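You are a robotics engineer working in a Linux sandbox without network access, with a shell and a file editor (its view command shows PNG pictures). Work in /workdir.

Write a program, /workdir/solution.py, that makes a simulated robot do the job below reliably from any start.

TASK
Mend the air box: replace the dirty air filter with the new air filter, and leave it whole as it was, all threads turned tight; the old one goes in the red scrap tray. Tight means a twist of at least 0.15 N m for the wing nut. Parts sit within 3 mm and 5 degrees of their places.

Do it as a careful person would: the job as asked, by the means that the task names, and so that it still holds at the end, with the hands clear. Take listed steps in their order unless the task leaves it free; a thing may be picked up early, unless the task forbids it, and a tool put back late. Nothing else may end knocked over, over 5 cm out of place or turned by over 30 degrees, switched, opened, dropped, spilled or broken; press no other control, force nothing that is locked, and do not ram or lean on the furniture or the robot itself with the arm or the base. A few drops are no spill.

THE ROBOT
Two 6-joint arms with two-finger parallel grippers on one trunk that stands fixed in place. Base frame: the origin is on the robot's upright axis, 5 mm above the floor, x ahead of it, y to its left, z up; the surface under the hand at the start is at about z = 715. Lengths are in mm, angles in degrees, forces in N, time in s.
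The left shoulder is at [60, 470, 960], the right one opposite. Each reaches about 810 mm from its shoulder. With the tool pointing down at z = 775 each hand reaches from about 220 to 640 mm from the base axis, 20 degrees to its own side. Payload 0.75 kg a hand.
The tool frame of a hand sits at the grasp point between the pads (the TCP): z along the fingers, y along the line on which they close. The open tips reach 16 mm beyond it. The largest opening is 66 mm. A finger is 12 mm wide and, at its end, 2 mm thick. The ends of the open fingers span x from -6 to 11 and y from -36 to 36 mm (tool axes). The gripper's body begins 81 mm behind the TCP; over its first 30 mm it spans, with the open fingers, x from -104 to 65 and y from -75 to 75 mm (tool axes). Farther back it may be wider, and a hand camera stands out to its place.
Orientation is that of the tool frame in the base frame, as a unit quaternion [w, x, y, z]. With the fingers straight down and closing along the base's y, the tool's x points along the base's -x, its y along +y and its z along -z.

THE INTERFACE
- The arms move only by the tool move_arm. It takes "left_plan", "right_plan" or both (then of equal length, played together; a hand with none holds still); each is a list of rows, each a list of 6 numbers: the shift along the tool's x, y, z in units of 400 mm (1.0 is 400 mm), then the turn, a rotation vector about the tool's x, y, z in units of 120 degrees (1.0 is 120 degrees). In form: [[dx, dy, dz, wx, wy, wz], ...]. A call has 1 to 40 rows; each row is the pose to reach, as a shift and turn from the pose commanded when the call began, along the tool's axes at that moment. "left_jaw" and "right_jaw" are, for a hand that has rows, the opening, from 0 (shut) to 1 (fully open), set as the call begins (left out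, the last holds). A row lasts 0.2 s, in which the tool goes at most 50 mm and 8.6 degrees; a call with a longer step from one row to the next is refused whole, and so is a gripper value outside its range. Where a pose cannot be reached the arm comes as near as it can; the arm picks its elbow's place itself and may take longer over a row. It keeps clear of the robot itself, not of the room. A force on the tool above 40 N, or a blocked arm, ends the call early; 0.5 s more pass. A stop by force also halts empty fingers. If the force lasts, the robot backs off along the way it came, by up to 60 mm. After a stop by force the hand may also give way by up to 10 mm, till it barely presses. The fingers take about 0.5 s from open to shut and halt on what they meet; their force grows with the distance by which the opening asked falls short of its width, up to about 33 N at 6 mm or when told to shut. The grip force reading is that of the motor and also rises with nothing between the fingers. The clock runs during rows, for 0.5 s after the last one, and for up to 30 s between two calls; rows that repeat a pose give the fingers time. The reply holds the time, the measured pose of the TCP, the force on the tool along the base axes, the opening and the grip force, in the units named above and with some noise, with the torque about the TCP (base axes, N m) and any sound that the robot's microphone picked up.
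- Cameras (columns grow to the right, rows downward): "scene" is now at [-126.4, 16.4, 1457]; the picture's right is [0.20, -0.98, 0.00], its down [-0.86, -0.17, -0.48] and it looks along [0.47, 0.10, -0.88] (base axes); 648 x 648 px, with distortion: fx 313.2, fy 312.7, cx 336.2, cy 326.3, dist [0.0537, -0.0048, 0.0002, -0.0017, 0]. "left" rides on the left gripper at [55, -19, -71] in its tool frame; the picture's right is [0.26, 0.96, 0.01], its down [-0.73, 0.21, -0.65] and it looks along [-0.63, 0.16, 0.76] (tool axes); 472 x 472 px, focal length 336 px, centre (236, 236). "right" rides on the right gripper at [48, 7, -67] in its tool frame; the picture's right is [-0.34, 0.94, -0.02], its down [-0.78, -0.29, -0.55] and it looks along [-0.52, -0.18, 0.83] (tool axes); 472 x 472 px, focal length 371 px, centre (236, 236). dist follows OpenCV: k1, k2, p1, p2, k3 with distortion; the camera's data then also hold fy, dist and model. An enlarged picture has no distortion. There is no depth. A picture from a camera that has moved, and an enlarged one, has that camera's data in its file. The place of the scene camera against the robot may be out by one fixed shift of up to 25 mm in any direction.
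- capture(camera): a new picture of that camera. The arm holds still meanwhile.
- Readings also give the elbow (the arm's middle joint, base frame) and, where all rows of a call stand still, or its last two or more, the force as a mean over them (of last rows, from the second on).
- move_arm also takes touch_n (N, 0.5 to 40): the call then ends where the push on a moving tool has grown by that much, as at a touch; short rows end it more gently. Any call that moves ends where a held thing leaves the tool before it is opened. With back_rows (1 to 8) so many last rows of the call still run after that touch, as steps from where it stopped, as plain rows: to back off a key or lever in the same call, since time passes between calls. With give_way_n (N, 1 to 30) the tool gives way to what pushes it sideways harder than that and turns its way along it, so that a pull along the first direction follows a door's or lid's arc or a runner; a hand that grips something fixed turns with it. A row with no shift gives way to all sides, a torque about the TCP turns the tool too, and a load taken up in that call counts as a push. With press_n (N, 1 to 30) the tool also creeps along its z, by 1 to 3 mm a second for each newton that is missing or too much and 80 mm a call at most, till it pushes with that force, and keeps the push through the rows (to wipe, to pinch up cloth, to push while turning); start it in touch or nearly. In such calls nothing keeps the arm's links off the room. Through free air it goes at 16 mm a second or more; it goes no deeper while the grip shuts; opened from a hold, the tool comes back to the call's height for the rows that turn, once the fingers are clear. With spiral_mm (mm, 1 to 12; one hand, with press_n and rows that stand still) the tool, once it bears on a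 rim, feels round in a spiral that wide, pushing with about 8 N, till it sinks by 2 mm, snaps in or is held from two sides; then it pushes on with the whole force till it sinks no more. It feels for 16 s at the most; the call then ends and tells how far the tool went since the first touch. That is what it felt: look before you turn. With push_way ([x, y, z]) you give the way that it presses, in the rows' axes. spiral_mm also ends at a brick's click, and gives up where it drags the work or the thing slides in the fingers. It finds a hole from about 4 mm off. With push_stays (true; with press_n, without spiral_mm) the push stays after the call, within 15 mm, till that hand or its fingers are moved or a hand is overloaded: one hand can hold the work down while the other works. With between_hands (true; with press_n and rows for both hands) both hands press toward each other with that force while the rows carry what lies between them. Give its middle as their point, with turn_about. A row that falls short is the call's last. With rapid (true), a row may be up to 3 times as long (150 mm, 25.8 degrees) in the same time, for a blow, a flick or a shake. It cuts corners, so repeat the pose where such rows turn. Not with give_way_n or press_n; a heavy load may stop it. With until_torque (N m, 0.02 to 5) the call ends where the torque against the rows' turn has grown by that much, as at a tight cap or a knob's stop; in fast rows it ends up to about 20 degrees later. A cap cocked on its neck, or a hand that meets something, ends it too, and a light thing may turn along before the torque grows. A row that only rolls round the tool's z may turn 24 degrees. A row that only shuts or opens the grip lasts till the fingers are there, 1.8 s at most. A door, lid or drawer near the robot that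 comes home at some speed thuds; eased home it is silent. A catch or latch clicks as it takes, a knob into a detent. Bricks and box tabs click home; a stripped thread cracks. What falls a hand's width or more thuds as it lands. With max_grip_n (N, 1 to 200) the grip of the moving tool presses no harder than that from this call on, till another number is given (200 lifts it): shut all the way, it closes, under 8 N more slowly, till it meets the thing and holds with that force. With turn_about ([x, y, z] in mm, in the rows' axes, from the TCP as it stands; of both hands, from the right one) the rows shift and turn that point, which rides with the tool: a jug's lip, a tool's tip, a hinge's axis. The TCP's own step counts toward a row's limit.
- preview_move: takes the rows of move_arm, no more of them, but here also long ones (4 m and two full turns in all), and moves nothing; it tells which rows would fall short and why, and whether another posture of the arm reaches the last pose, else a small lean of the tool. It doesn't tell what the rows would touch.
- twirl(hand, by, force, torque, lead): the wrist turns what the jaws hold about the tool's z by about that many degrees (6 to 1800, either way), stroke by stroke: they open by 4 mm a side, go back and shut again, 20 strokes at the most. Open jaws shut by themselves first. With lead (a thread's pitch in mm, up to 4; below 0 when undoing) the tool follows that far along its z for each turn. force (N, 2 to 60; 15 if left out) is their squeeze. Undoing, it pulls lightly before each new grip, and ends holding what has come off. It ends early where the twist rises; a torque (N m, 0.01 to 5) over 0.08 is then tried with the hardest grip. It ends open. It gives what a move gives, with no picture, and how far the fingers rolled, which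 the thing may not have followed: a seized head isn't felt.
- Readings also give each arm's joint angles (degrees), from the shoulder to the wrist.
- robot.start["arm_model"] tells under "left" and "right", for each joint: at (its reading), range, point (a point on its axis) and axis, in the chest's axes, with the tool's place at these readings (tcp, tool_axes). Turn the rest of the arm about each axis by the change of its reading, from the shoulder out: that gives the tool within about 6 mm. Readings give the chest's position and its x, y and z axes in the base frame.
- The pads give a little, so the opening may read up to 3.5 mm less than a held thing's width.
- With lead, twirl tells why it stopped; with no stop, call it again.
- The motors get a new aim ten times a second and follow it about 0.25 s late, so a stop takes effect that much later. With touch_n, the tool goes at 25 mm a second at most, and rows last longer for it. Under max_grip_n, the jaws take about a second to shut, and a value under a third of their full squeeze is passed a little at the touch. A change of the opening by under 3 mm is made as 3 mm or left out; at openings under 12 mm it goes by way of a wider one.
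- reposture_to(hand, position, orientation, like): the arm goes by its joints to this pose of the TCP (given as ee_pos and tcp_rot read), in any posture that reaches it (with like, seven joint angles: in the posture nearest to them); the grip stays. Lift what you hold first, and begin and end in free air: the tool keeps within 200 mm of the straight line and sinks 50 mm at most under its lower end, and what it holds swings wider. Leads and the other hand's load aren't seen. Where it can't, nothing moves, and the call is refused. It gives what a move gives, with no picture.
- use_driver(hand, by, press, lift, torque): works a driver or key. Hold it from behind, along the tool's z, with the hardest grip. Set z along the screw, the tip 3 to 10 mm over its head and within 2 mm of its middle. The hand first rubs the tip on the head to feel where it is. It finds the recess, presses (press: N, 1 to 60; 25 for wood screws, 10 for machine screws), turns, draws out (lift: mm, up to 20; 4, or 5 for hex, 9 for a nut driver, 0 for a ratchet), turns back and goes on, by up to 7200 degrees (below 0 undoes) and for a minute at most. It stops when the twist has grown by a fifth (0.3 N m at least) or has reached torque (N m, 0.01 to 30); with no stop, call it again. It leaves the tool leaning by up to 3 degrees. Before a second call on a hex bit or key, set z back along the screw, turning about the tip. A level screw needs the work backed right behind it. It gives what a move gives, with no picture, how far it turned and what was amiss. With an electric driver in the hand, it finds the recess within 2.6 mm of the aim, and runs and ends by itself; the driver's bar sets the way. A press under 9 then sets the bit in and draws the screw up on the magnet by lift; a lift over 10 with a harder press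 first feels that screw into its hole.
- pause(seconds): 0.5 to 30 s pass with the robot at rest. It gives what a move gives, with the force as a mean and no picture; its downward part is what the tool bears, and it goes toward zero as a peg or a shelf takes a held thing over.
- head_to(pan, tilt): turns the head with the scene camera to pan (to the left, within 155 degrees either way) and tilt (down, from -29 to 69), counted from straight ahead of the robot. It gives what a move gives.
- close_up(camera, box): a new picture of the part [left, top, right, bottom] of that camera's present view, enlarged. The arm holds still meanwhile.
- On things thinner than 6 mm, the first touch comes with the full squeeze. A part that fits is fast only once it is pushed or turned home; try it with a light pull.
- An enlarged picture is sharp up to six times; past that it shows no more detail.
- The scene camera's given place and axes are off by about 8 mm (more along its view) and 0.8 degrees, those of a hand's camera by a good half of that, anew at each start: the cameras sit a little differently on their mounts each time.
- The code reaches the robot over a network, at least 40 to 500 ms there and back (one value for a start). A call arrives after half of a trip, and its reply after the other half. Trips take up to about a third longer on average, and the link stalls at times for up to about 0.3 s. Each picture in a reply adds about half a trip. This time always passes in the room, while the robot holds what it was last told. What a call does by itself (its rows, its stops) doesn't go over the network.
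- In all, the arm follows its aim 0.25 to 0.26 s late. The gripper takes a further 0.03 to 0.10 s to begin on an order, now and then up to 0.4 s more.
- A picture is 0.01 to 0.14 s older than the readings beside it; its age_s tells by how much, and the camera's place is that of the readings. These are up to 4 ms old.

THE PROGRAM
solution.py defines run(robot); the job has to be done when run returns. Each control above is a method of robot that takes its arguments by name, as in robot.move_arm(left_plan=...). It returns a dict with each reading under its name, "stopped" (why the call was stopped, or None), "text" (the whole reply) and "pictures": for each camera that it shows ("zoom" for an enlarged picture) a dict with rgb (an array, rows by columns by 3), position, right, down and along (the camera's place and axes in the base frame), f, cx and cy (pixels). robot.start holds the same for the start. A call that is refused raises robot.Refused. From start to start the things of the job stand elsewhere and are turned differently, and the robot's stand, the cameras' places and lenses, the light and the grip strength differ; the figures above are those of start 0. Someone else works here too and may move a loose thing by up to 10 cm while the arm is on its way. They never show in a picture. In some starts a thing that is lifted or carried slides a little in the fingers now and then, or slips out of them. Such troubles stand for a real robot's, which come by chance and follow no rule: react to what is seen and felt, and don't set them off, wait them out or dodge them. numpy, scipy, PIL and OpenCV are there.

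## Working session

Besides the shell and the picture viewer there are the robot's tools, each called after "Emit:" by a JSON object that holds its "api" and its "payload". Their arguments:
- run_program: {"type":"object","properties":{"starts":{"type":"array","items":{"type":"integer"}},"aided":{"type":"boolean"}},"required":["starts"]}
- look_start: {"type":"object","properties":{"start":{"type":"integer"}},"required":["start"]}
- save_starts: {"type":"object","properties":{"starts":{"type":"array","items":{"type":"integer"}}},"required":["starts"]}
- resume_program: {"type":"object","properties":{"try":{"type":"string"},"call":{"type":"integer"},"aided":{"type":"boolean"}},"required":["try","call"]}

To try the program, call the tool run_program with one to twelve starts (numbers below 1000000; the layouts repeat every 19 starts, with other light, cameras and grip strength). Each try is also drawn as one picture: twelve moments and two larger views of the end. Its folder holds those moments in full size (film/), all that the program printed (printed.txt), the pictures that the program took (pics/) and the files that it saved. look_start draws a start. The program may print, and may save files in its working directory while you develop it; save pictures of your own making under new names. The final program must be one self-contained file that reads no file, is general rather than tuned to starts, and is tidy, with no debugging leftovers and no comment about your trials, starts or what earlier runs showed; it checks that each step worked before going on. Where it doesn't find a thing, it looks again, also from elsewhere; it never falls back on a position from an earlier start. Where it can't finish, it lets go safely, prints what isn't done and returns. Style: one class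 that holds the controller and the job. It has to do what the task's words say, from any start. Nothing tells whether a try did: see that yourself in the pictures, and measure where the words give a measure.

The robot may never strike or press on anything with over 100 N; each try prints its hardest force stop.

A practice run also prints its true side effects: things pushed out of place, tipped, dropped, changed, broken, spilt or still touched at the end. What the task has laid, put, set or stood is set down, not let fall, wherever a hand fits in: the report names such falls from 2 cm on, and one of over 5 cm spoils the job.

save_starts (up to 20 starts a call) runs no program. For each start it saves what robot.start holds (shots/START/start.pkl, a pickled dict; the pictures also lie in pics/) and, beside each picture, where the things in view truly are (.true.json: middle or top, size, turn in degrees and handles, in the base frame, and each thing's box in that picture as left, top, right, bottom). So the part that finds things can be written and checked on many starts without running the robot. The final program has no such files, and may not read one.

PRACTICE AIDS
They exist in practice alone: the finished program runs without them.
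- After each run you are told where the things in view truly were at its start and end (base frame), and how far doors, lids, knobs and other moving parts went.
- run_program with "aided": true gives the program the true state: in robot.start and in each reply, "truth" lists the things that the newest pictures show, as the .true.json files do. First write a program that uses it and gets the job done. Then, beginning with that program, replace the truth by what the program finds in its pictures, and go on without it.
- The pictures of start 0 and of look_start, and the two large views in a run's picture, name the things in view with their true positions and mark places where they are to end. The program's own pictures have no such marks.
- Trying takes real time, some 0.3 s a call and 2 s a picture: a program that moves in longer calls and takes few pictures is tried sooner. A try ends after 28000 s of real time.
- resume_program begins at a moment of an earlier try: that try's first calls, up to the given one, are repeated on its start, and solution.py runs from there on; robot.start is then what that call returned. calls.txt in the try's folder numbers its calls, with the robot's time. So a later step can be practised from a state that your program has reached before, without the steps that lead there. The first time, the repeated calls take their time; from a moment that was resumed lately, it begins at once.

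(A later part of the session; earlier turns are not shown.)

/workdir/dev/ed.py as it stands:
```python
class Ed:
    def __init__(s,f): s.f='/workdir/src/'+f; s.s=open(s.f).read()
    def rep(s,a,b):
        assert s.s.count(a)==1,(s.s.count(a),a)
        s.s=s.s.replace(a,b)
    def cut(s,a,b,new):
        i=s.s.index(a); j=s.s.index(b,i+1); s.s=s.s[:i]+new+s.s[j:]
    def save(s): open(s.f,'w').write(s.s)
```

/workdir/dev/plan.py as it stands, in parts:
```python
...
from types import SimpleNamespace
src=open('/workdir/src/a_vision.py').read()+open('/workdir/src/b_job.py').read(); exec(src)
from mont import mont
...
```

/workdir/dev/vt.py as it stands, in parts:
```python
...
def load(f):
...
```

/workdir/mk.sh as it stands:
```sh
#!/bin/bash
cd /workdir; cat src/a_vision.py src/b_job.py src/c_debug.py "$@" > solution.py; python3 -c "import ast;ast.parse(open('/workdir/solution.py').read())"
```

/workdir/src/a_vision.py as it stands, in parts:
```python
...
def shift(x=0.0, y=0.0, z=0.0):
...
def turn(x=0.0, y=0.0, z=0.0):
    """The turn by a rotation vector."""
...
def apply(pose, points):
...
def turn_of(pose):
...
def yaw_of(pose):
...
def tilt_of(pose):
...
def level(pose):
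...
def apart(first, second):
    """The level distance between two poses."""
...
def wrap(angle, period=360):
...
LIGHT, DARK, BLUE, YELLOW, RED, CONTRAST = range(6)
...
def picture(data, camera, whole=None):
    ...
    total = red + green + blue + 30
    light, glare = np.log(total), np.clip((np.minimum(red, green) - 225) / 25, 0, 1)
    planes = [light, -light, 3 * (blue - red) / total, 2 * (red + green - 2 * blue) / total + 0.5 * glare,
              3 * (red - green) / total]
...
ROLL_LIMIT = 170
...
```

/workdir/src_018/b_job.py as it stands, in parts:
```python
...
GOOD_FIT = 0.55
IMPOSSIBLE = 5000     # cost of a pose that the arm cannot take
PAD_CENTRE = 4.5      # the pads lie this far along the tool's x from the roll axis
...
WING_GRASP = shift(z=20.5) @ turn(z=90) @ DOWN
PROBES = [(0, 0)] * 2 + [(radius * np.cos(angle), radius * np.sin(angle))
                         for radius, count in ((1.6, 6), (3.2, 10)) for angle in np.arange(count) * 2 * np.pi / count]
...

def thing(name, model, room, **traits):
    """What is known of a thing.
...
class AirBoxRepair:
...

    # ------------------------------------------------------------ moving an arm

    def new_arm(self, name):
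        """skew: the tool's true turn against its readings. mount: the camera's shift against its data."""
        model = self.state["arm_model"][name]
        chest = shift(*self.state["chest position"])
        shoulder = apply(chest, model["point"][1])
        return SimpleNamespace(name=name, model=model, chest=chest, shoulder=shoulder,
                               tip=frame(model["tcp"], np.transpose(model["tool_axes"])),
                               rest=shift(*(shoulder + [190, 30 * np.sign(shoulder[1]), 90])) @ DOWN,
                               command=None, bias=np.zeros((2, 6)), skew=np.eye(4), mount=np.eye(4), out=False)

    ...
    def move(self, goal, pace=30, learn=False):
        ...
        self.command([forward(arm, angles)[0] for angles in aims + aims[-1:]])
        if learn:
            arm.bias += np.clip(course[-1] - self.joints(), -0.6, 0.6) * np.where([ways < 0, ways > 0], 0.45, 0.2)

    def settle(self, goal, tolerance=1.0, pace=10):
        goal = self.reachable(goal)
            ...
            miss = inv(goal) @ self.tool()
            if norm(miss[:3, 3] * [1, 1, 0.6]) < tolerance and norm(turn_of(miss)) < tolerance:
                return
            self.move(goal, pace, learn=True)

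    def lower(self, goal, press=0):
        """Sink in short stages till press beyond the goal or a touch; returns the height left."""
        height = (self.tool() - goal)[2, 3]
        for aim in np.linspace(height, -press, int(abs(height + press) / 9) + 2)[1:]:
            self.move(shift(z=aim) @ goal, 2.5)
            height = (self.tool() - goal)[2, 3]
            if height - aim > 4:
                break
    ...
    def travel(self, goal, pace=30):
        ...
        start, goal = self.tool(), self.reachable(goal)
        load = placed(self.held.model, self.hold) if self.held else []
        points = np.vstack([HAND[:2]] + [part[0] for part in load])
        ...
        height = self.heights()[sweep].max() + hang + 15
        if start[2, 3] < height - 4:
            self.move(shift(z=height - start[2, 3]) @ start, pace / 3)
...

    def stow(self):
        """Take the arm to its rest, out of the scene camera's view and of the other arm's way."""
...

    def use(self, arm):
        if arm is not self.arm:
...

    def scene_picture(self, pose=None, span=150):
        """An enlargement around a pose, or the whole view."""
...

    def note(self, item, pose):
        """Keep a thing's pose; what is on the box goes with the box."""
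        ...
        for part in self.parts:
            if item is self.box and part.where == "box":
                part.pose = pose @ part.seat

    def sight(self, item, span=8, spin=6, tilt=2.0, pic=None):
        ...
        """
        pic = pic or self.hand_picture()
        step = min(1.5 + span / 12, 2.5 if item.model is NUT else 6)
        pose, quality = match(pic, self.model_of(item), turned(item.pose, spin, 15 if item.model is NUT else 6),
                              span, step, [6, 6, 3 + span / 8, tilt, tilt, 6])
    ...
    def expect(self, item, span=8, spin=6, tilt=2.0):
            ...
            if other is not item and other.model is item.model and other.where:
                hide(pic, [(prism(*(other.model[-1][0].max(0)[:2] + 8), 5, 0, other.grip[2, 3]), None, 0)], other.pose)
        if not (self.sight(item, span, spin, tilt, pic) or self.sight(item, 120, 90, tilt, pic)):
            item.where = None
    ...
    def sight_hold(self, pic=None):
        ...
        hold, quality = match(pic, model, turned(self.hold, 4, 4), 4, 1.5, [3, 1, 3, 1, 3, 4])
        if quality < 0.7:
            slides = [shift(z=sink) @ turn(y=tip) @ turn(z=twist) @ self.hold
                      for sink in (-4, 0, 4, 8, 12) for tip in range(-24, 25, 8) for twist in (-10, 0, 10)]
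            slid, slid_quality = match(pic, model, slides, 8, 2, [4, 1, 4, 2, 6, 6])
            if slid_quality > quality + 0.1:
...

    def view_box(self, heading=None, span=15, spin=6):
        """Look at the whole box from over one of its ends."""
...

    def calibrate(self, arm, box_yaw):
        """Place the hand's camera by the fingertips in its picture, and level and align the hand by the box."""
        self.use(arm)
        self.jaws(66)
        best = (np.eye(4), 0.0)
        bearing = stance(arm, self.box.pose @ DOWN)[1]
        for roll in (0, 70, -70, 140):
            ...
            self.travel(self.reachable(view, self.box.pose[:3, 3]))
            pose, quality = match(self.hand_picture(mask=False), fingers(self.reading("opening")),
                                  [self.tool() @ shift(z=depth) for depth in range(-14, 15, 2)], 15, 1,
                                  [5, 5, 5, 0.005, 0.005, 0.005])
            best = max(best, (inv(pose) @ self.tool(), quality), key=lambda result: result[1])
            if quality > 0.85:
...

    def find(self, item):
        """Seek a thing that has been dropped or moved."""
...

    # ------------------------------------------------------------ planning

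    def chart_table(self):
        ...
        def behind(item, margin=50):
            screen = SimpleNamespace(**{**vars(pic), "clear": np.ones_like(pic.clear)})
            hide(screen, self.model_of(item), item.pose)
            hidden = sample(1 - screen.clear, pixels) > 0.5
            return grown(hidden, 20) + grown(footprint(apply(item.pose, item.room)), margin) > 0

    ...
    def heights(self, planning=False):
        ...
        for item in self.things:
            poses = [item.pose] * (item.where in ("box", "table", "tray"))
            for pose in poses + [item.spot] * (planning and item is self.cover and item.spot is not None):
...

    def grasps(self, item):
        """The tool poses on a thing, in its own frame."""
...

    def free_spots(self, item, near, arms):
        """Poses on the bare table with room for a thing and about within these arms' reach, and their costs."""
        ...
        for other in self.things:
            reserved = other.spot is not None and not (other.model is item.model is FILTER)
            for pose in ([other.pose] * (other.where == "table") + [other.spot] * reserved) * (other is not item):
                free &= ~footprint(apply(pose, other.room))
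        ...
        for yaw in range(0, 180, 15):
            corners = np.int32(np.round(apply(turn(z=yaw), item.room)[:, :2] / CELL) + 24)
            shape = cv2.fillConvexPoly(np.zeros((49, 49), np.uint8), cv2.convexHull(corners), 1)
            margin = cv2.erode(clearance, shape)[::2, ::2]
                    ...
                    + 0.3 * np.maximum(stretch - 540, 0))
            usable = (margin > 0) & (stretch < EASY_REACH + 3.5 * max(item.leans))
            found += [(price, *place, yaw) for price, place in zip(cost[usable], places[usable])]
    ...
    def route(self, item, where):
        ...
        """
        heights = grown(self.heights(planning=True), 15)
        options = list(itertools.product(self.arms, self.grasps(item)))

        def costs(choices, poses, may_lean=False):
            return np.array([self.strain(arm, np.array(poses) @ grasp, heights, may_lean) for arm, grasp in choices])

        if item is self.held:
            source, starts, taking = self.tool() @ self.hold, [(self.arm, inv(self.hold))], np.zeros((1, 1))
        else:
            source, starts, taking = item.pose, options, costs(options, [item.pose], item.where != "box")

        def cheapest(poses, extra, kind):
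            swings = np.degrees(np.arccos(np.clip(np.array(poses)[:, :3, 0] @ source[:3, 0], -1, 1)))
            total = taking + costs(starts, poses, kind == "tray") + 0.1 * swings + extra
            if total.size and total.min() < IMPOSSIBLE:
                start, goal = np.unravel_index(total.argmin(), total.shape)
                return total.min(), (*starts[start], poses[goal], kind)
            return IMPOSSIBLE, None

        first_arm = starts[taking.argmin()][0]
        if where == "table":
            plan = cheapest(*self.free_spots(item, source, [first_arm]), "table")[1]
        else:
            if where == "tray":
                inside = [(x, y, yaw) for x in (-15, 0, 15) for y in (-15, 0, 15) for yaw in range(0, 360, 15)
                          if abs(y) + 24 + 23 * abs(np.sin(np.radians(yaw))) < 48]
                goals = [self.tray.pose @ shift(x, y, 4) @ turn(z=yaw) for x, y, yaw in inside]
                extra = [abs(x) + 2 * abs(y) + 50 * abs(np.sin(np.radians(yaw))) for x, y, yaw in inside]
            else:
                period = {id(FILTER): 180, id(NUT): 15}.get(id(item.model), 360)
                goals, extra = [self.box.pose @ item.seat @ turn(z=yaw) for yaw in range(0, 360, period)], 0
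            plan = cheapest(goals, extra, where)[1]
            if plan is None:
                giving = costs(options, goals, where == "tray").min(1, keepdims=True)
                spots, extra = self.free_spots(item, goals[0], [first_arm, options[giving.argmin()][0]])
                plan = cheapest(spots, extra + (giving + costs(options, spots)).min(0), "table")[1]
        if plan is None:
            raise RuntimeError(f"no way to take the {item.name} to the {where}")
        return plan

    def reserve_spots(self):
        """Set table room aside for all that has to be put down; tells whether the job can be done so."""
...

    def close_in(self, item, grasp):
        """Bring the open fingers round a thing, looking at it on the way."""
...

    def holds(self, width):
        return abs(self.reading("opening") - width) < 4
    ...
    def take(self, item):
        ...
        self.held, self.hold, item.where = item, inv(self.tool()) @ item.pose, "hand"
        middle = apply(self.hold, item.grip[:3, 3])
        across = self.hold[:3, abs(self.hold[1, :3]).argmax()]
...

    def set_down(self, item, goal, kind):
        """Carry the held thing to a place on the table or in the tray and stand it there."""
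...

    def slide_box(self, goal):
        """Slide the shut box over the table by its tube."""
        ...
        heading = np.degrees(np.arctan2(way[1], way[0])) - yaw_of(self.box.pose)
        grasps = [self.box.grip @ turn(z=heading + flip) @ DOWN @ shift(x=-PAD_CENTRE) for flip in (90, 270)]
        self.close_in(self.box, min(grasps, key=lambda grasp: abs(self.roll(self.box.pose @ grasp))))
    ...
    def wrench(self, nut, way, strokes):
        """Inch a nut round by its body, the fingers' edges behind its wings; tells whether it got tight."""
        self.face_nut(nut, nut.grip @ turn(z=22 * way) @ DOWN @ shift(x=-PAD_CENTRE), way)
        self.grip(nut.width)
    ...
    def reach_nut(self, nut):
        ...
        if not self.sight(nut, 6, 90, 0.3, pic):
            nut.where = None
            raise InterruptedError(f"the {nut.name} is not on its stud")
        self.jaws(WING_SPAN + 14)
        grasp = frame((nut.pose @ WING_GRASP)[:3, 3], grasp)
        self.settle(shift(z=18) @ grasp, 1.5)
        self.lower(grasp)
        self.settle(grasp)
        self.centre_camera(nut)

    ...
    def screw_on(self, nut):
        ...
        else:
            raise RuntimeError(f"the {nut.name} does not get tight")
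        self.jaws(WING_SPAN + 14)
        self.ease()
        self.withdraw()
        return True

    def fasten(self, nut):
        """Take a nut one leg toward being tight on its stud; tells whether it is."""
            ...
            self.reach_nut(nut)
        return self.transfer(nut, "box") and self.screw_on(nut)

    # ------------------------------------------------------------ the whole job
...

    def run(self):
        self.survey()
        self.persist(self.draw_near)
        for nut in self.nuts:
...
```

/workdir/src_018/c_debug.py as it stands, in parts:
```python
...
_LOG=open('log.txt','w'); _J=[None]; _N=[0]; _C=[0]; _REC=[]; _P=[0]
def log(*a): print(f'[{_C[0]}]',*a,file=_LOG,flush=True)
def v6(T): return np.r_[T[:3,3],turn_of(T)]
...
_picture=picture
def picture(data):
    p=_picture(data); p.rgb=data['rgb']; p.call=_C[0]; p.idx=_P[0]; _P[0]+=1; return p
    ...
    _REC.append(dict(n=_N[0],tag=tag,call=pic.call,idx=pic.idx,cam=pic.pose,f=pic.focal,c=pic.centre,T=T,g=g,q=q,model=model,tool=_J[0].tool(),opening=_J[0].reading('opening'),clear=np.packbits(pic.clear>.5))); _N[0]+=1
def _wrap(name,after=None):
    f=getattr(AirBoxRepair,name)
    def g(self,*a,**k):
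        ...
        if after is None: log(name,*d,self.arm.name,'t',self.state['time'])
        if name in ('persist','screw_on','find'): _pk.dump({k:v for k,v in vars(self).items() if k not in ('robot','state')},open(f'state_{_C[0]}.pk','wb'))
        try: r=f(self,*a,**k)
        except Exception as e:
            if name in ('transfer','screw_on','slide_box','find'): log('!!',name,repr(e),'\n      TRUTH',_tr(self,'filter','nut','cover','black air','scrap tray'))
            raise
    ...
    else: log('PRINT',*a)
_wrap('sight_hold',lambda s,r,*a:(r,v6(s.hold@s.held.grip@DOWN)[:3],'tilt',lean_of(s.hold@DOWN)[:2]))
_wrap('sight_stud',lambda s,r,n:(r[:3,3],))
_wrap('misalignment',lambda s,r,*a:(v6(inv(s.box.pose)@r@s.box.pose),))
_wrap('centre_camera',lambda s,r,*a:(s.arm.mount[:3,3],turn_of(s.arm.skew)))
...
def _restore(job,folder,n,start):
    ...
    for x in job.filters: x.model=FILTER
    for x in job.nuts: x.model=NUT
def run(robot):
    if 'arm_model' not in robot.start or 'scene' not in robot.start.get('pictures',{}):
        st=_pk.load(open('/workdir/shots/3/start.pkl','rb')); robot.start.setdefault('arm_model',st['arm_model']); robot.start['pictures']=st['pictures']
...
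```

```bash
cd /workdir/dev; python3 - <<'E'
from ed import Ed
e=Ed('a_vision.py')
e.rep('''    light, glare = np.log(total), np.clip((np.minimum(red, green) - 225) / 25, 0, 1)
''','''    light = np.log(total)
    glare = np.clip(3.3 * cv2.morphologyEx(light, cv2.MORPH_TOPHAT, np.ones((21, 21))) - 0.33, 0, 1)
    glare *= np.clip((np.minimum(red, green) - 140) / 50, 0, 1)
''')
e.rep('+ 0.5 * glare','+ 0.6 * glare')
e.save()

e=Ed('b_job.py')
e.rep('IMPOSSIBLE = 5000     #','IMPOSSIBLE = 1e5      #')
e.rep('PROBES = [(0, 0)] * 2 + ','PROBES = [(0, 0)] * 3 + ')
e.cut('def thing(name','    # ------------------------------------------------------------ moving an arm','''def thing(name, model, room, seat=None, **traits):
    """What is known of a thing.

    room: half sizes of the table that it takes up, with the fingers. seat: its pose in the box.
    catch: how far over the seat it stops if it misses. widths: the fingers' opening on it along each axis.
    grips, side_grips: the pads' poses on it when it stands and when it has toppled. rests, leanings: how
    it may lie on a level top, and on other things. where: "box", "tray", "table", "hand", "astray" if it
    came to lie elsewhere, or None if it has to be sought. spot: the table room set aside for it.
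    """
    return SimpleNamespace(name=name, model=model, room=prism(*room, 10, 0, 0), seat=seat, pose=None, spot=None,
                           middle=shift(z=corners(model)[:, 2].max() / 2), **traits)


class AirBoxRepair:
    def __init__(self, robot):
        self.robot = robot
        self.state = dict(robot.start)
        self.arms = [self.new_arm(name) for name in ("left", "right")]
        self.arm = self.arms[0]
        self.held = self.hold = None  # the thing in the hand and its pose in the tool frame
        self.link = np.eye(4)         # from where the hand reckons the held thing to be to where it is seen
        self.overview = self.table = self.tall = None
        self.drawn = np.zeros(2)      # how far the hands have slid the box
        self.box = thing("air box", BASE, (115, 65), where="table")
        self.tray = thing("scrap tray", TRAY, (85, 65), where="table")
        self.cover = thing(
            "cover", COVER + HOLES, (90, 51), shift(z=40), where="box", catch=14, widths=(30, 30, 0),
            grips=[shift(z=60)], side_grips=[], rests=[turn()],
            leanings=[turn(x, y) for x in (0, -18, 18, -36, 36) for y in (0, -18, 18)])
        self.old, self.new = self.filters = [thing(
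            name, FILTER, (55, 42), shift(z=14), where=where, catch=6, widths=(0, 47, 55),
            grips=[shift(z=48) @ turn(y=lean) for lean in (0, -7, 7, -14, 14)],
            side_grips=[shift(z=27.6) @ turn(x=side) @ turn(z=90) @ shift(z=24) @ turn(y=lean)
                        for side in (90, -90) for lean in (0, -14, 14)],
            rests=[turn(x) for x in (0, 90, -90)],
            leanings=[turn(y=y) @ turn(x) for x in (0, -25, 25, -60, 60, -90, 90) for y in (0, -25, 25)])
            for name, where in (("dirty filter", "box"), ("new filter", "table"))]
        self.nuts = [thing(
            name, NUT, (32, 22), shift(x, 0, 80 + THREAD), where="box", catch=5, widths=(WING_SPAN, 13.5, 0),
            grips=[shift(z=18.5)],
            side_grips=[shift(z=10) @ turn(x=side * angle) @ turn(z=90) @ shift(z=12.5)
                        for side in (1, -1) for angle in range(60, 131, 10)],
            rests=[turn(x) for x in (0, 90, -90, 122, -122)],
            leanings=[turn(x) @ turn(z=roll) for x in (90, -90) for roll in (16, -16)])
            for name, x in (("first wing nut", 64), ("second wing nut", -64))]
        self.parts = [*self.filters, self.cover, *self.nuts]
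        self.things = [self.box, self.tray, *self.parts]

''')
e.rep('''                               rest=shift(*(shoulder + [190, 30 * np.sign(shoulder[1]), 90])) @ DOWN,
                               command=None,''','''                               view=None, command=None,''')
e.rep('''mount: the camera's shift against its data."""''','''mount: the camera's shift against its data.

        view: the camera's picture from the arm's rest. out: whether the arm has left its rest.
        """''')
e.rep('''            if norm(miss[:3, 3] * [1, 1, 0.6]) < tolerance and norm(turn_of(miss)) < tolerance:
                return
''','''            if max(norm(miss[:3, 3] * [1, 1, 0.6]), norm(turn_of(miss))) < tolerance:
                return
''')
e.rep('''            self.move(goal, pace, learn=True)
''','''            self.move(goal, pace, learn=True)
            if self.strained():
                return
''')
e.rep('''        if learn:
''','''        if learn and not self.strained():
''')
e.rep('''    def settle(self,''','''    def strained(self):
        """Whether the tool meets more force than the joints' friction explains."""
        force = self.reading("wrist_force")
        return force[2] > 20 or norm(force) > 30

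    def settle(self,''')
e.rep('int(abs(height + press) / 9) + 2','int(abs(height + press) / 5) + 2')
e.rep('if height - aim > 4:','if height - aim > 3.5:')
e.cut('        load = placed(self.held.model','        if start[2, 3] < height - 4','''        points = np.vstack([HAND[:2], corners(self.held.model, self.hold)]) if self.held else HAND[:2]
        poses, chart = [start] + path(self.arm, start, goal, 25), grown(self.heights(), 15)
        hang = max(pose[2, 3] - apply(pose, points)[:, 2].min() for pose in poses)
        height = chart[footprint(np.vstack([apply(pose, points) for pose in poses]))].max() + hang + 15
        for pose in poses:
            body = apply(pose, HAND)
            height = max(height, pose[2, 3] + (sample(chart, cells(body)) + 10 - body[:, 2]).max())
''')
e.cut('    def stow(self):','    def use(','''    def rest(self):
        """A pose aside of the work, from which the hand's camera sees the box past the fingertips."""
        shoulder = self.arm.shoulder
        wrist = shoulder + [190, 30 * np.sign(shoulder[1]), 290]
        way = (self.box.pose[:3, 3] if self.overview else [400, 0, shoulder[2] - 240]) - wrist
        heading, slant = np.degrees(np.arctan2([way[1], norm(way[:2])], [way[0], -way[2]]))
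        return shift(*wrist) @ turn(z=heading) @ turn(y=12 - slant) @ DOWN @ shift(z=TOOL_LENGTH)

    def stow(self):
        """Take the arm to its rest, out of the scene camera's view and of the other arm's way."""
        arm = self.arm
        if arm.out:
            self.travel(self.porch(), 40)
        if arm.out or not arm.view:
            rest = self.rest()
            self.call("reposture_to", hand=arm.name, position=rest[:3, 3].tolist(),
                      orientation=np.roll(Rotation.from_matrix(rest[:3, :3]).as_quat(), 1).tolist())
            arm.command, arm.out = rest, False
            self.play([[0.0] * 6] * 4, **({} if self.held else {f"{arm.name}_jaw": 1}))
            arm.view = self.hand_picture()

''')
e.cut('    def scene_picture(','    def note(','''    def overlook(self):
        """The scene camera's whole view, free of distortion."""
        size = len(self.robot.start["pictures"]["scene"]["rgb"])
        return picture(self.call("close_up", camera="scene", box=[0, 0, size, size])["pictures"]["zoom"], "scene")

    def close_up(self, view, pose, span):
        """A new, enlarged picture around a pose, from a camera that has not moved since this view."""
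        whole, size = moved(view.whole, view.fix), len(view.whole.clear)
        half = np.clip(span * whole.focal / norm((pose - whole.pose)[:3, 3]), size / 12, size / 2)
        middle = np.clip(project(whole, pose[:3, 3]), half, size - half)
        reply = self.call("close_up", camera=view.camera, box=[int(edge) for edge in (*(middle - half), *(middle + half))])
        return moved(picture(reply["pictures"]["zoom"], view.camera, view.whole), view.fix)

    def hand_picture(self, mask=True):
        name = self.arm.name
        pic = picture(self.call("capture", camera=name)["pictures"][name], name)
        pic = moved(pic, self.tool() @ self.arm.mount @ inv(self.read_pose()))
        if mask:
            hide(pic, fingers(self.reading("opening")), self.tool())
        return pic

    def views(self):
        """The views of the cameras that are not at work."""
        return [self.overview] + [arm.view for arm in self.arms if not arm.out]

    def model_of(self, item):
        """A thing as it looks now: the box with what is on it, and a filter that is no redder than the tray."""
        if item.model is FILTER and self.table is not None and apart(item.pose, self.tray.pose) < 130:
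            return [(points, None if cue is None else CONTRAST, layer) for points, cue, layer in FILTER]
        if item is not self.box:
            return item.model
        model = BASE + INSIDE
        for part in (*self.filters, self.cover):
            model += placed(part.model, part.seat) if part.where == "box" else []
        for nut in self.nuts:
            model += placed(NUT[:1] if nut.where == "box" else STUD, nut.seat @ shift(z=-THREAD))
        return model if self.cover.where else BASE + placed(COVER, self.cover.seat, cue=False)

    def screen(self, pic, item, pose):
        """Leave out of a picture the things that stand between the camera and a thing at this pose."""
        place, line = footprint([pose[:3, 3]]), footprint([pose[:3, 3], pic.pose[:3, 3]])
        for other in self.things:
            if other is not item and other.where in ("table", "tray", "astray"):
                for points, _, _ in placed(self.model_of(other), other.pose):
                    top, patch = points[points[:, 2] > points[:, 2].max() - 1], footprint(points)
                    if top[0, 2] > pose[2, 3] + 12 and (patch & line).any():
                        pic.clear[silhouette(pic, points) & ~(silhouette(pic, top) & (patch & place).any())] = 0
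        return pic

''')
e.rep('pose, quality = match(pic, self.model_of(item), turned','pose, quality = match([pic], self.model_of(item), turned')
e.rep('''                hide(pic, [(prism(*(other.model[-1][0].max(0)[:2] + 8), 5, 0, other.grip[2, 3]), None, 0)], other.pose)
''','''                length, width, height = corners(other.model).max(0)
                hide(pic, [(prism(length + 8, width + 8, 5, 0, height), None, 0)], other.pose)
''')
e.cut('        pic = pic or self.hand_picture()\n        pic = SimpleNamespace','        if quality < 0.7:','''        pics = [moved(pic or self.hand_picture(), inv(self.tool()))]
        self.held.pose = self.tool() @ self.hold
        model = self.model_of(self.held)
        hold, quality = match(pics, model, turned(self.hold, 4, 4), 4, 1.5, [3, 1, 3, 1, 3, 4])
''')
e.rep('match(pic, model, slides','match(pics, model, slides')
e.cut('    def view_box(','    def calibrate(','''    def watch(self, item, pose):
        """Pictures of the box, with a thing at this pose, from all cameras that make it out.

        Each camera's pose is corrected so that it shows the box where the box is known to be.
        """
        close = item.model is NUT and item is self.held
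        pics = [self.close_up(view, *((pose, 80) if close else (self.box.pose @ shift(z=40), 150))) for view in self.views()]
        for pic in pics:
            self.screen(pic, self.box, self.box.pose)
            if self.arm.out:
                hide(pic, fingers(self.reading("opening")) + PALM, self.link @ self.tool())
        if close:
            pics.append(moved(self.hand_picture(), self.link))
        model = self.model_of(self.box) + [(part[0], None, 20) for part in placed(item.model, inv(self.box.pose) @ pose)]
        found = [(pic, *match([pic], model, turned(self.box.pose, 6, 3), 30, 2.5, [6, 6, 6, 1, 1, 4])) for pic in pics]
        pics = [moved(pic, self.box.pose @ inv(seen)) for pic, seen, quality in found if quality > GOOD_FIT - 0.1]
        if not pics:
            self.box.where = None
            raise InterruptedError("the air box is not where it was")
        return pics

    def observe(self):
        """See where the held part is against the box, and a nut against its very stud; None if it is not made out."""
        item, reckoned = self.held, self.tool() @ self.hold
        guess = self.link @ reckoned
        pics = self.watch(item, guess)
        stereo = 1 if len(pics) > 1 else 0.01
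        tilt = 0.01 if item.model is NUT else stereo
        seen, quality = match(pics, item.model, [shift(z=rise * stereo) @ guess for rise in (0, -4, 4, -8, 8)], 14, 2,
                              [4, 4, 4 * stereo, tilt, tilt, 3])
        if quality < GOOD_FIT:
            return None
        if item.model is NUT:
            stud = self.box.pose @ item.seat @ shift(z=-THREAD)
            for pic in pics:
                hide(pic, NUT, seen)
            found, quality = fit(pics, STUD, stud, [1, 1, 0.01, 0.01, 0.01, 0.01], (5, 3, 3))
            seen = shift(*(seen - guess + (stud - found) * (quality > GOOD_FIT))[:3, 3]) @ guess
        self.link = seen @ inv(reckoned)
        return seen

    def view_box(self, span=15, spin=6):
        """Look at the whole box from over one of its ends."""
        views = [self.reachable(self.box.pose @ turn(z=yaw) @ shift(z=190) @ DOWN @ shift(x=35), self.box.pose[:3, 3])
                 for yaw in (0, 180)]
        self.travel(min(views, key=lambda view: abs(self.roll(view))))
        return self.expect(self.box, span, spin)

    def spot(self, item, pic, guesses, span, step):
        """Search a picture for a thing that stands on the table, and check the likely places in enlargements."""
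        model, best = self.model_of(item), (None, GOOD_FIT)
        doubt = [8, 8, 12 if self.box.pose is None else 0.05, 0.1, 0.1, 8]
        for guess in search([pic], model, guesses, span, step):
            found = match([self.close_up(pic, guess @ shift(z=30), 150)], model, turned(guess, 12, 6), 25, 3, doubt)
            best = max(best, found, key=lambda result: result[1])
            if best[1] > 0.72:
                break
        if best[0] is not None:
            self.note(item, level(best[0]))
        return best[0] is not None

    def survey(self):
        """With the arms aside, find the things and the free table."""
        for arm in self.arms:
            self.arm = arm
            self.stow()

        def spotted(item):
            table_z = self.arm.shoulder[2] - 240 if self.box.pose is None else self.box.pose[2, 3]
            guesses = [shift(470, y, table_z) @ turn(z=yaw) for y in (-270, 270) for yaw in range(0, 180, 10)]
            return self.spot(item, self.overview, guesses, 270, 8)

        for pan, tilt in ((0, 55), (25, 48), (-25, 48)):
            self.call("head_to", pan=pan, tilt=tilt)
            self.overview = self.overlook()
            missing = [item.name for item in (self.box, self.new, self.tray) if not spotted(item)]
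            if not missing:
                break
        else:
            raise RuntimeError(f"cannot find the {' and the '.join(missing)}")
        self.chart_table()
        seen = self.box.pose
        for arm in sorted(self.arms, key=lambda each: -norm(each.shoulder - seen[:3, 3])):
            self.calibrate(arm, yaw_of(seen))
        self.stow()
        found = self.box.pose
        if not self.spot(self.box, self.close_up(self.overview, found, 200), turned(found, 10, 10), 60, 6):
            self.note(self.box, seen)
        change = shift(*(found - self.box.pose)[:2, 3], (found - seen)[2, 3])
        self.note(self.box, found)
        self.overview, self.new.pose, self.tray.pose = moved(self.overview, change), change @ self.new.pose, change @ self.tray.pose
        hide(self.overview, DECK, np.eye(4))
        self.chart_table()
        return True

''')
e.rep('match(self.hand_picture(mask=False), fingers','match([self.hand_picture(mask=False)], fingers')
e.cut('    def find(self, item):','    # ------------------------------------------------------------ planning','''    def seek(self, item):
        """The pose of a part that was let go, dropped or moved: sought where it was last, and ever further around."""
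        views, model = self.watch(item, item.pose), self.model_of(item)
        size, step = (80, 2.5) if item.model is NUT else (130, 6)
        floor = shift(*(item.pose @ item.middle)[:2, 3], self.box.pose[2, 3]) @ turn(z=yaw_of(item.pose))
        twins = [other.pose for other in self.parts if other.model is item.model and other.where]

        def look(pose, span):
            return [self.screen(self.close_up(view, pose, span), item, pose) for view in views]

        def lying(attitudes):
            return [pose for attitude in attitudes for pose in turned(floor, 90, 12) @ resting(item.model, attitude)]

        best = match(look(item.pose, size), model, [shift(z=-drop) @ item.pose for drop in (0, 4, 8)], 12, 2, [5] * 6)
        for span, rises in ((130, [0]), (75, range(0, 81, 10 if item.model is NUT else 16)), (330, [0])):
            if best[1] > 0.65:
                break
            pics = [self.close_up(view, floor, span + size - 40) for view in views]
            guesses = [floor] if item.model is NUT else lying(item.leanings if len(rises) > 1 else item.rests)
            guesses = [shift(z=rise) @ guess for rise in rises for guess in guesses]
            for place in search(pics, LUMP if item.model is NUT else model, guesses, span, step):
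                if best[1] <= 0.65 and all(apart(place, twin) > 20 for twin in twins):
                    ways = [shift(*((place - pose) @ item.middle)[:3, 3]) @ pose for pose in lying(item.rests + item.leanings)]
                    found = match(look(place, size), model, [place] + ways, 3 * step, 0.6 * step, [5, 5, 5, 8, 8, 8], 8)
                    best = max(best, found, key=lambda result: result[1])
        if best[1] < GOOD_FIT:
            raise RuntimeError(f"cannot find the {item.name}")
        return best[0]

    def find(self, item):
        """Find a thing with the arms aside, and note where it rests."""
        self.stow()
        if item.seat is None:
            if not any(self.spot(item, self.close_up(view, item.pose, span + 100), turned(item.pose, 80, 10), span, 6)
                       for span in (130, 300) for view in self.views()):
                raise RuntimeError(f"cannot find the {item.name}")
            item.where = "table"
            return
        item.where = None
        item.pose, item.where = self.seek(item), "astray"
        error, in_tray = inv(self.box.pose @ item.seat) @ item.pose, inv(self.tray.pose) @ item.pose @ item.middle
        if item.model is NUT:
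            seated = norm(error[:2, 3]) < 3 and error[2, 3] < 2.5 and tilt_of(error) < 15
        else:
            seated = norm(error[:3, 3]) < 3.3 and max(tilt_of(error), abs(wrap(yaw_of(error), 180))) < 3.3
        if seated:
            item.where = "box"
        elif (abs(in_tray[:3, 3]) < [75, 55, 43]).all():
            item.where = "tray"

''')
e.rep('''            screen = SimpleNamespace(**{**vars(pic), "clear": np.ones_like(pic.clear)})
            hide(screen, self.model_of(item), item.pose)
            hidden = sample(1 - screen.clear, pixels) > 0.5
''','''            shapes = [silhouette(pic, part[0]) for part in placed(self.model_of(item), item.pose)]
            hidden = sample(np.float32(np.any(shapes, axis=0)), pixels) > 0.5
''')
e.rep('(item.where in ("box", "table", "tray"))','(item.where not in (None, "hand"))')
e.save()
E
```

```text
(no output)
```

```bash
cd /workdir/dev; python3 - <<'E'
from ed import Ed
e=Ed('b_job.py')
e.cut('''        found = self.box.pose
        if not self.spot(self.box''','''        hide(self.overview, DECK''','''        found = self.box.pose
        self.spot(self.box, self.close_up(self.overview, seen, 200), [seen], 30, 6)
        if apart(self.box.pose, seen) > 10:
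            raise InterruptedError("the air box has been moved")
        change = shift(*(found - seen)[:3, 3])
        self.overview = moved(self.overview, change)
        for item in (self.box, self.new, self.tray):
            self.note(item, change @ item.pose)
''')
e.rep('''        self.use(arm)
        self.jaws(66)
        best = (np.eye(4), 0.0)
''','''        self.use(arm)
        best = (arm.mount, 0.0)
''')
e.rep('best = max(best, (inv(pose) @ self.tool(), quality)','best = max(best, (inv(pose) @ self.tool() @ arm.mount, quality)')
e.rep('turned(floor, 90, 12)','turned(floor, 84, 12)')
e.rep('turn(x=side) @ turn(z=90) @ shift(z=24)','turn(x=side) @ shift(z=24)')
e.rep('catch=14, widths','catch=14, lean=8, widths'); e.rep('catch=6, widths','catch=6, lean=22, widths'); e.rep('catch=5, widths','catch=5, lean=8, widths')
e.rep('''    catch: how far over the seat it stops if it misses. widths: the fingers' opening on it along each axis.
''','''    catch: how far over the seat it stops if it misses. lean: how far the tool may lean there.
    widths: the fingers' opening on it along each of its axes.
''')
e.cut('    def grasps(self','    def free_spots(','''    def grasps(self, grips):
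        """Each arm with each tool pose that puts the pads on one of these grips."""
        tools = [grip @ turn(z=flip) @ DOWN @ shift(x=-PAD_CENTRE) for grip in grips for flip in (0, 180)]
        return list(itertools.product(self.arms, tools))

    @staticmethod
    def strain(arm, tools, heights, most_lean, most_excess):
        """What each tool pose costs in stretch, roll, lean and nearness to other things."""
        axes = arm.skew[:3, :3].T @ tools[:, :3, :3]
        wrists = tools[:, :3, 3] - TOOL_LENGTH * axes[:, :, 2] - arm.shoulder
        excess = norm(wrists + [0, 0, 20], axis=1) - EASY_REACH + 0.4 * np.maximum(-40 - wrists[:, 2], 0)
        rolls = abs(wrap(np.degrees(np.arctan2(axes[:, 1, 0] + axes[:, 0, 1], axes[:, 0, 0] - axes[:, 1, 1])
                                    - np.arctan2(-wrists[:, 1], -wrists[:, 0]))))
        straight = (axes[:, :, 2] * wrists).sum(1) / norm(wrists, axis=1) > 0.65
        points = HAND[6:] @ tools[:, :3, :3].transpose(0, 2, 1) + tools[:, None, :3, 3]
        crowding = np.clip(sample(heights, cells(points)) + 10 - points[..., 2], 0, 25).sum(1)
        leans = np.degrees(np.arccos(np.clip(-tools[:, 2, 2], -1, 1)))
        barred = ((excess > most_excess) | (excess < -380) | (rolls > ROLL_LIMIT - 10) | straight
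                  | (leans > most_lean) | (leans > 24) & (crowding > 15))
        return (0.5 * np.maximum(excess + 50, 0) + 10 * np.maximum(excess, 0) + 0.05 * rolls + 3 * crowding
                + leans * (3 + leans / 12) + IMPOSSIBLE * barred)

''')
e.rep('([other.pose] * (other.where == "table") + [other.spot] * reserved) * (other is not item):','([other.pose] * lying + [other.spot] * reserved) * (other is not item):')
e.rep('''            reserved = other.spot is not None''','''            lying = other.where in ("table", "astray")
            reserved = other.spot is not None''')
e.rep('''            corners = np.int32(np.round(apply(turn(z=yaw), item.room)[:, :2] / CELL) + 24)
            shape = cv2.fillConvexPoly(np.zeros((49, 49), np.uint8), cv2.convexHull(corners), 1)''','''            rim = np.int32(np.round(apply(turn(z=yaw), item.room)[:, :2] / CELL) + 24)
            shape = cv2.fillConvexPoly(np.zeros((49, 49), np.uint8), cv2.convexHull(rim), 1)''')
e.rep('3.5 * max(item.leans))','3.5 * (item.lean - 8))')
e.cut('''        heights = grown(self.heights(planning=True), 15)
        options''','    def reserve_spots(','''        heights = grown(self.heights(planning=True), 15)

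        def costs(options, poses, most_lean=62, most_excess=0):
            return np.array([self.strain(arm, np.array(poses) @ grasp, heights, most_lean, most_excess)
                             for arm, grasp in options])

        source = self.tool() @ self.hold if item is self.held else item.pose
        toppled = tilt_of(source) > 48
        if item is self.held:
            starts, taking = [(self.arm, inv(self.hold))], np.zeros((1, 1))
        else:
            starts = self.grasps(item.grips + item.side_grips * toppled)
            taking = costs(starts, [source], 50, 0 if item.where == "box" else 110)

        def cheapest(kind, poses, extra, *limits):
            swings = np.degrees(np.arccos(np.clip(np.array(poses)[:, :3, 0] @ source[:3, 0], -1, 1)))
            total = taking + costs(starts, poses, *limits) + 0.1 * swings + extra
            if not total.size or total.min() >= IMPOSSIBLE:
                return None
            start, goal = np.unravel_index(total.argmin(), total.shape)
            return *starts[start], poses[goal], kind

        plan, near, arms = None, source, [starts[taking.argmin()][0]]
        onward, giving = self.grasps(item.grips), None
        if where != "table":
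            goals, extra = self.goals(item, where)
            limits = (35, 110) if where == "tray" else (item.lean, 5 * (item is self.held))
            plan = cheapest(where, goals, extra, *limits)
            giving = costs(onward, goals, *limits).min(1, keepdims=True)
            near, arms = goals[0], arms + [onward[giving.argmin()][0]]
        if not plan and toppled:
            spots, extra = self.free_spots(item, source, arms[:1])
            tipped, lying = (np.vstack([spots @ resting(item.model, turn(tilt)) for tilt in tilts])
                             for tilts in ((30, -30), (90, -90)))
            steep = self.grasps([grip for grip in item.side_grips if item.model is FILTER or tilt_of(grip) < 65])
            plan = (cheapest("astray", tipped, np.tile(extra, 2))
                    or steep and cheapest("astray", lying, np.tile(extra, 2) + costs(steep, lying).min(0)))
        elif not plan:
            spots, extra = self.free_spots(item, near, arms)
            plan = cheapest("table", spots, extra + (0 if giving is None else (giving + costs(onward, spots)).min(0)))
        if not plan:
            raise RuntimeError(f"there is no way to take the {item.name} to the {where}")
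        return plan

    def goals(self, item, where):
        """The poses that a thing may end at in the box or in the tray, and their costs."""
        if where == "box":
            period = 15 if item.model is NUT else 180 if item.model is FILTER else 360
            return [self.box.pose @ item.seat @ turn(z=yaw) for yaw in range(0, 360, period)], 0
        inside = [(x, y, yaw, resting(item.model, rest)) for x in (-15, 0, 15) for y in (-15, 0, 15)
                  for yaw in range(0, 360, 15) for rest in item.rests if abs(y) + 23 * abs(np.sin(np.radians(yaw))) < 24]
        return ([self.tray.pose @ shift(x, y, 4) @ turn(z=yaw) @ rest for x, y, yaw, rest in inside],
                [abs(x) + 2 * abs(y) + 50 * abs(np.sin(np.radians(yaw))) for x, y, yaw, _ in inside])

''')
e.cut('    def close_in(','    def holds(','''    def close_in(self, item, grasp, gap=66):
        """Bring the open fingers round a thing, looking at it on the way."""
        planned = item.pose
        if self.reading("opening") < 63:
            self.jaws(66)
        view = self.reachable(planned @ grasp @ shift(20, 0, -75), planned[:3, 3])
        self.travel(view)
        self.settle(view, 8, 20)
        self.expect(item, 30, 12)
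        if apart(item.pose, planned) > 35 or norm(turn_of(item.pose @ inv(planned))) > 20:
            raise InterruptedError(f"the {item.name} lies otherwise than planned for")
        self.settle(item.pose @ grasp @ shift(z=-36), 3)
        if gap < 66:
            self.jaws(gap)
        self.expect(item)
        goal = self.reachable(item.pose @ grasp)
        if apart(goal @ shift(z=-27), self.tool()) > 22:
            raise InterruptedError(f"the {item.name} has moved")
        self.settle(goal @ shift(z=-27), 2)
        for depth in (18, 9, 0):
            height = self.lower(goal @ shift(z=-depth))
            if height > (5 if depth else 6):
                raise InterruptedError(f"the fingers met something at the {item.name}")
        self.settle(shift(z=height * (height > 2.5)) @ goal)

''')
e.rep('middle = apply(self.hold, item.grip[:3, 3])','middle = (self.hold @ item.middle)[:3, 3]')
e.cut('    def set_down(','    def slide_box(','''    def pick(self, item, grasp):
        width = item.widths[abs(grasp[:3, 1]).argmax()]
        self.close_in(item, grasp, width + 20 if item.model is NUT else 66)
        if not self.grip(width):
            item.where = None
            raise InterruptedError(f"the fingers missed the {item.name}")
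        self.take(item)
        self.move(shift(z=18) @ self.tool(), 4)

    def set_down(self, item, goal, kind):
        """Carry the held thing to a place on the table or in the tray and stand it there."""
        middle = (goal @ item.middle)[:3, 3]
        self.travel(shift(z=20) @ self.reachable(goal @ inv(self.hold), middle), 20)
        self.sight_hold()
        if kind == "tray":
            self.check_tray()
        target = self.reachable(goal @ inv(self.hold), middle)
        target = shift(z=corners(item.model, goal)[:, 2].min() - corners(item.model, target @ self.hold)[:, 2].min()) @ target
        self.settle(shift(z=min(45 if kind == "tray" else 25, (self.tool() - target)[2, 3])) @ target, 3)
        if self.lower(target, 16) > (23 if kind == "tray" else 11):
            self.table &= ~footprint(corners(item.model, goal))
            self.tray.where = None if kind == "tray" else "table"
            self.withdraw()
            raise InterruptedError(f"something lies where the {item.name} was to go")
        self.release()
        self.withdraw()
        item.spot = None
        if kind == "table":
            item.pose = level(item.pose)
            self.expect(item, 12, 0, 0.3)
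        else:
            self.find(item)

    def check_tray(self):
        """Make sure that the tray has stayed where it was."""
        for view in self.views():
            pic = self.close_up(view, self.tray.pose, 150)
            hide(pic, fingers(66) + PALM + placed(self.held.model, self.hold), self.tool())
            pose, quality = match([pic], TRAY, [self.tray.pose], 30, 3, [8, 8, 0.05, 0.1, 0.1, 4])
            if quality > GOOD_FIT and apart(pose, self.tray.pose) < 22:
                return
        self.tray.where = None
        raise InterruptedError("the scrap tray is not where it was")

    def insert(self, item, seat):
        """Line the held part up with its seat and lower it; where it catches, lift it and feel around."""
        def tool_at(offset, height):
            tool = inv(self.link) @ shift(*offset, height) @ self.box.pose @ seat @ inv(self.hold)
            if tilt_of(self.hold @ DOWN) > item.lean or norm(turn_of(self.reachable(tool) @ inv(tool))) > 3 + height / 4:
                raise InterruptedError(f"the {item.name} sits askew in the fingers")
            return tool

        def line_up(offset, height, tolerance):
            for _ in range(4):
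                self.settle(tool_at(offset, height), 0.8 * tolerance, 5)
                seen = self.observe()
                if seen is None or np.abs((self.tool() - tool_at(offset, height)) @ self.hold @ foot)[:2].max() < tolerance:
                    return

        foot = np.c_[item.model[0][0][:28], np.ones(28)].T
        self.link = np.eye(4)
        self.travel(tool_at((0, 0), item.catch + 22), 20)
        height = (self.tool() - tool_at((0, 0), 0))[2, 3]
        pic = self.hand_picture()
        self.sight_hold(pic)
        if item.model is NUT:
            hide(pic, NUT, self.tool() @ self.hold)
            self.sight(self.box, 12, pic=pic)
        line_up((0, 0), height, 4)
        if self.lower(tool_at((0, 0), item.catch + 8)) > 5:
            self.box.where = None
            raise InterruptedError(f"the {item.name} met something over its seat")
        for offset in PROBES:
            line_up(offset, item.catch + 3, 0.8)
            self.lower(tool_at(offset, 0), 1)
            self.sight_hold()
            seen = self.observe()
            error = inv(self.box.pose @ seat) @ self.link @ self.tool() @ self.hold
            if max(error[2, 3], (error @ foot)[2].max() - 2) < item.catch / 2 and (seen is None or norm(error[:2, 3]) < 3):
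                return
            self.move(shift(z=max(item.catch + 5 - error[2, 3], 4)) @ self.tool(), 3)
        raise InterruptedError(f"the {item.name} does not go into its seat")

    def transfer(self, item, where):
        """Take a thing one leg toward a place; tells whether it is there."""
        if item.where == where:
            return True
        arm, grasp, goal, kind = self.route(item, where)
        self.use(arm)
        anchor = self.tray if kind == "tray" else self.box
        relative = inv(anchor.pose) @ goal
        if not self.held and kind == "tray":
            self.travel(self.reachable(shift(z=130) @ goal @ grasp @ shift(x=45), goal[:3, 3]))
            self.expect(self.tray, 30, 12)
            self.tray.pose = level(shift(z=(self.box.pose - self.tray.pose)[2, 3]) @ self.tray.pose)
        if item.model is NUT and item.where == "box":
            self.unscrew(item)
            goal = self.route(item, where)[2]
        elif not self.held:
            self.pick(item, grasp)
        if kind != "box":
            self.set_down(item, anchor.pose @ relative if kind == "tray" else goal, kind)
            return item.where == where
        self.insert(item, relative)
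        self.release()
        if item.model is NUT:
            self.note(self.box, shift(*(item.pose - self.link @ item.pose)[:3, 3]) @ self.box.pose)
            item.where = "box"
        else:
            item.pose = self.link @ item.pose
            self.withdraw()
            self.find(item)
        return item.where == where

''')
e.rep('grasps = [self.box.grip @ turn(z=heading + flip)','grasps = [shift(z=100) @ turn(z=heading + flip)')
e.rep('self.face_nut(nut, nut.grip @ turn','self.face_nut(nut, nut.grips[0] @ turn')
e.rep('''        else:
            raise RuntimeError(f"the {nut.name} does not get tight")
        self.jaws(WING_SPAN + 14)
        self.ease()
        self.withdraw()
        return True
''','''        else:
            nut.where = None
            raise InterruptedError(f"the {nut.name} does not get tight")
        self.jaws(WING_SPAN + 14)
        self.ease()
        self.withdraw()
        self.sight(self.box, 15)
''')
e.rep('''        return self.transfer(nut, "box") and self.screw_on(nut)
''','''        if not self.transfer(nut, "box"):
            return False
        self.screw_on(nut)
        self.find(nut)
        if nut.where == "box" and (nut.pose - self.box.pose @ nut.seat)[2, 3] > 2.5 - THREAD:
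            self.transfer(nut, "table")  # it has jammed before its seat
        return nut.where == "box"
''')
e.rep('''        self.survey()
        self.persist(self.draw''','''        self.persist(self.survey)
        self.persist(self.draw''')
e.rep('''            if item is self.box and part.where == "box":
                part.pose = pose @ part.seat''','''            if item is self.box and part.where == "box":
                twist = yaw_of(inv(pose) @ part.pose) if part.model is NUT and part.pose is not None else 0
                part.pose = pose @ part.seat @ turn(z=twist)''')
e.save()

e=Ed('c_debug.py')
e.cut('def picture(data):','def _wrap(','''def picture(data,*a):
    p=_picture(data,*a); p.rgb=data['rgb']; p.call=_C[0]; p.idx=_P[0]; _P[0]+=1; return p
_match=match
def match(pics,model,guesses,*a):
    t=_time.process_time(); T,q=_match(pics,model,guesses,*a); f=_sys._getframe(1)
    if f.f_code.co_name.startswith('<'): f=f.f_back
    it=f.f_locals.get('item') or _J[0].held
    tag=f.f_code.co_name+'_'+(it.name.replace(' ','').replace('wing','')[:8] if it else '')
    _shot(pics,model,T,q,tag,guesses[0],_time.process_time()-t); return T,q
def _shot(pics,model,T,q,tag,g,t=0):
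    ims=[]
    for pic in pics:
        im=(255*(pic.rgb[...,::-1]/255.)**.65).astype(np.uint8); im[pic.clear<.5,2]=70; k=708/len(im); im=cv2.resize(im,(708,708),interpolation=cv2.INTER_CUBIC)
        for u in (traced(pic,model,T)[1]+.5)*k-.5:
            if abs(u).max()<5000: cv2.circle(im,tuple(np.round(u*16).astype(int)),16,(0,255,0),-1,cv2.LINE_AA,4)
        ims.append(im)
    cv2.imwrite(f'{_N[0]:03d}_{tag}.jpg',np.hstack(ims)); log(f'  #{_N[0]} {tag} {"".join(p.camera[0] for p in pics)} q {q:.2f}',v4(T),'chg',np.r_[(T-g)[:3,3],turn_of(T@inv(g))],'%.0fs'%t if t>3 else '')
    _REC.append(dict(n=_N[0],tag=tag,T=T,g=g,q=q,model=model,tool=_J[0].tool(),opening=_J[0].reading('opening'),truth=_J[0].state.get('truth'),box=_J[0].box.pose,pics=[dict(call=pic.call,idx=pic.idx,cam=pic.pose,f=pic.focal,c=pic.centre,clear=np.packbits(pic.clear>.5)) for pic in pics])); _N[0]+=1
''')
e.rep("def log(*a): print(f'[{_C[0]}]',*a,file=_LOG,flush=True)","def log(*a): print(f'[{_C[0]}]',*[('['+' '.join('%g'%(round(v,1)+0) for v in x)+']') if isinstance(x,np.ndarray) and x.ndim==1 else x for x in a],file=_LOG,flush=True)")
e.rep("if k not in ('robot','state')},open(","if k not in ('robot','state')}|_light(self),open(")
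e.rep("def _wrap(name,after=None):","""def _strip(p):
    if p is None: return None
    w=SimpleNamespace(**{k:v for k,v in vars(p.whole).items() if k not in ('planes','colours','rgb','whole')}); w.clear=np.float16(w.clear); w.whole=w
    return moved(w,p.fix)
def _light(s):
    arms=[SimpleNamespace(**{**vars(a),'view':_strip(a.view)}) for a in s.arms]
    return dict(arms=arms,arm=arms[s.arm.name=='right'],overview=_strip(s.overview))
def _wrap(name,after=None):""")
e.rep("v6(s.hold@s.held.grip@DOWN)","v6(s.hold@s.held.grips[0]@DOWN)")
e.rep("_wrap('sight_stud',lambda s,r,n:(r[:3,3],))\n","")
e.rep("_wrap('misalignment',lambda s,r,*a:(v6(inv(s.box.pose)@r@s.box.pose),))","""def _rel(s,it):
    tr=s.state.get('truth',[]); b=[t for t in tr if t['name']=='black air box']; out=[]
    for t in tr:
        if b and it.name.split()[0].replace('first','wing').replace('second','wing') in t['name']:
            out.append(np.r_[apply(turn(z=-yaw_of(s.box.pose)-wrap(b[0]['yaw']-yaw_of(s.box.pose),180)),np.subtract(t['centre'],b[0]['centre']))+[0,0,45.6]-(it.seat@it.middle)[:3,3],wrap(t['yaw']-b[0]['yaw'],180),t['tilt']])
    return min(out,key=lambda v:norm(v[:3])) if out else ''
_wrap('observe',lambda s,r,*a:(None,) if r is None else (v4(inv(s.box.pose@s.held.seat)@r),'true',_rel(s,s.held)))
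_wrap('find',lambda s,r,it:(it.where,) if it.seat is None else (it.where,v4(inv(s.box.pose@it.seat)@it.pose),'true',_rel(s,it)))""")
e.rep("        if name in ('persist','screw_on','find'): _pk","        if name in ('persist','insert','set_down','screw_on','find') and after is None: _pk")
e.rep("            if name in ('transfer','screw_on','slide_box','find'): log","            if name in ('transfer','screw_on','slide_box','find','survey') and after is None: log")
e.cut("    for x in job.nuts: x.model=NUT","def run(","""    for x in job.nuts: x.model=NUT
    for p in [job.overview]+[a.view for a in job.arms]: p.clear=p.whole.clear=np.float32(p.whole.clear)
""")
e.save()
E
cd ..; cat > dev/r4.py <<'E'
def _main(job):
    st=_pk.load(open('/workdir/runs/%s/state_%d.pk'%RES,'rb')); s=job
    for a,b in zip(s.arms,st['arms']): a.bias,a.skew,a.mount,a.out,a.command=b.bias,b.skew,b.mount,b.out,b.command
    for a,b in zip(s.things,st['things']): a.pose,a.where,a.spot=b.pose,b.where,b.spot
    s.table,s.tall,s.drawn=st['table'],st['tall'],st['drawn']
    s.overview=moved(s.overlook(),st['scene_shift']); hide(s.overview,DECK,np.eye(4))
    for a in s.arms: s.arm=a; s.stow()
    s.persist(s.transfer,s.new,'box'); s.persist(s.transfer,s.cover,'box')
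    for n in s.nuts: s.persist(s.transfer,n,'box'); s.withdraw(); s.find(n)
E
echo "RES=('018_start7',433)" > /tmp/x.py; ./mk.sh dev/r4.py /tmp/x.py
```

```text
(no output)
```

Emit:
{"api": "resume_program", "payload": {"try": "018_start7", "call": 433, "aided": true}}

```text
start 7: the program ran to its end; ended at 631 s after 10 calls; force stops 0; side effects: none; picture: runs/022_start7/film.png
truly, at the start (base frame, mm): black air box middle [461.0, 10.0, 761.0], turned -176.0 degrees; new air filter middle [437.0, -312.0, 744.0], turned -14.0 degrees; grey air box cover middle [461.0, 10.0, 789.0], turned -176.0 degrees; wing nut middle [525.0, 15.0, 804.0], turned -176.0 degrees; wing nut middle [398.0, 6.0, 804.0], turned -176.0 degrees; scrap top [671.0, 255.0, 720.0], turned -103.0 degrees; red scrap tray middle [671.0, 255.0, 733.0], turned -103.0 degrees
truly, at the end (base frame, mm): black air box middle [400.0, -75.0, 761.0], turned -176.0 degrees; new air filter middle [437.0, -312.0, 744.0], turned -14.0 degrees; grey air box cover middle [402.0, -202.0, 749.0], turned 179.0 degrees; wing nut middle [541.0, -202.0, 724.0], turned 89.0 degrees; wing nut middle [311.0, -314.0, 724.0], turned 84.0 degrees; dirty air filter middle [677.0, 267.0, 748.0], turned -179.0 degrees; scrap top [671.0, 255.0, 720.0], turned -103.0 degrees; blue tray middle [241.0, -560.0, 730.0], turned -129.0 degrees
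CRASH
```

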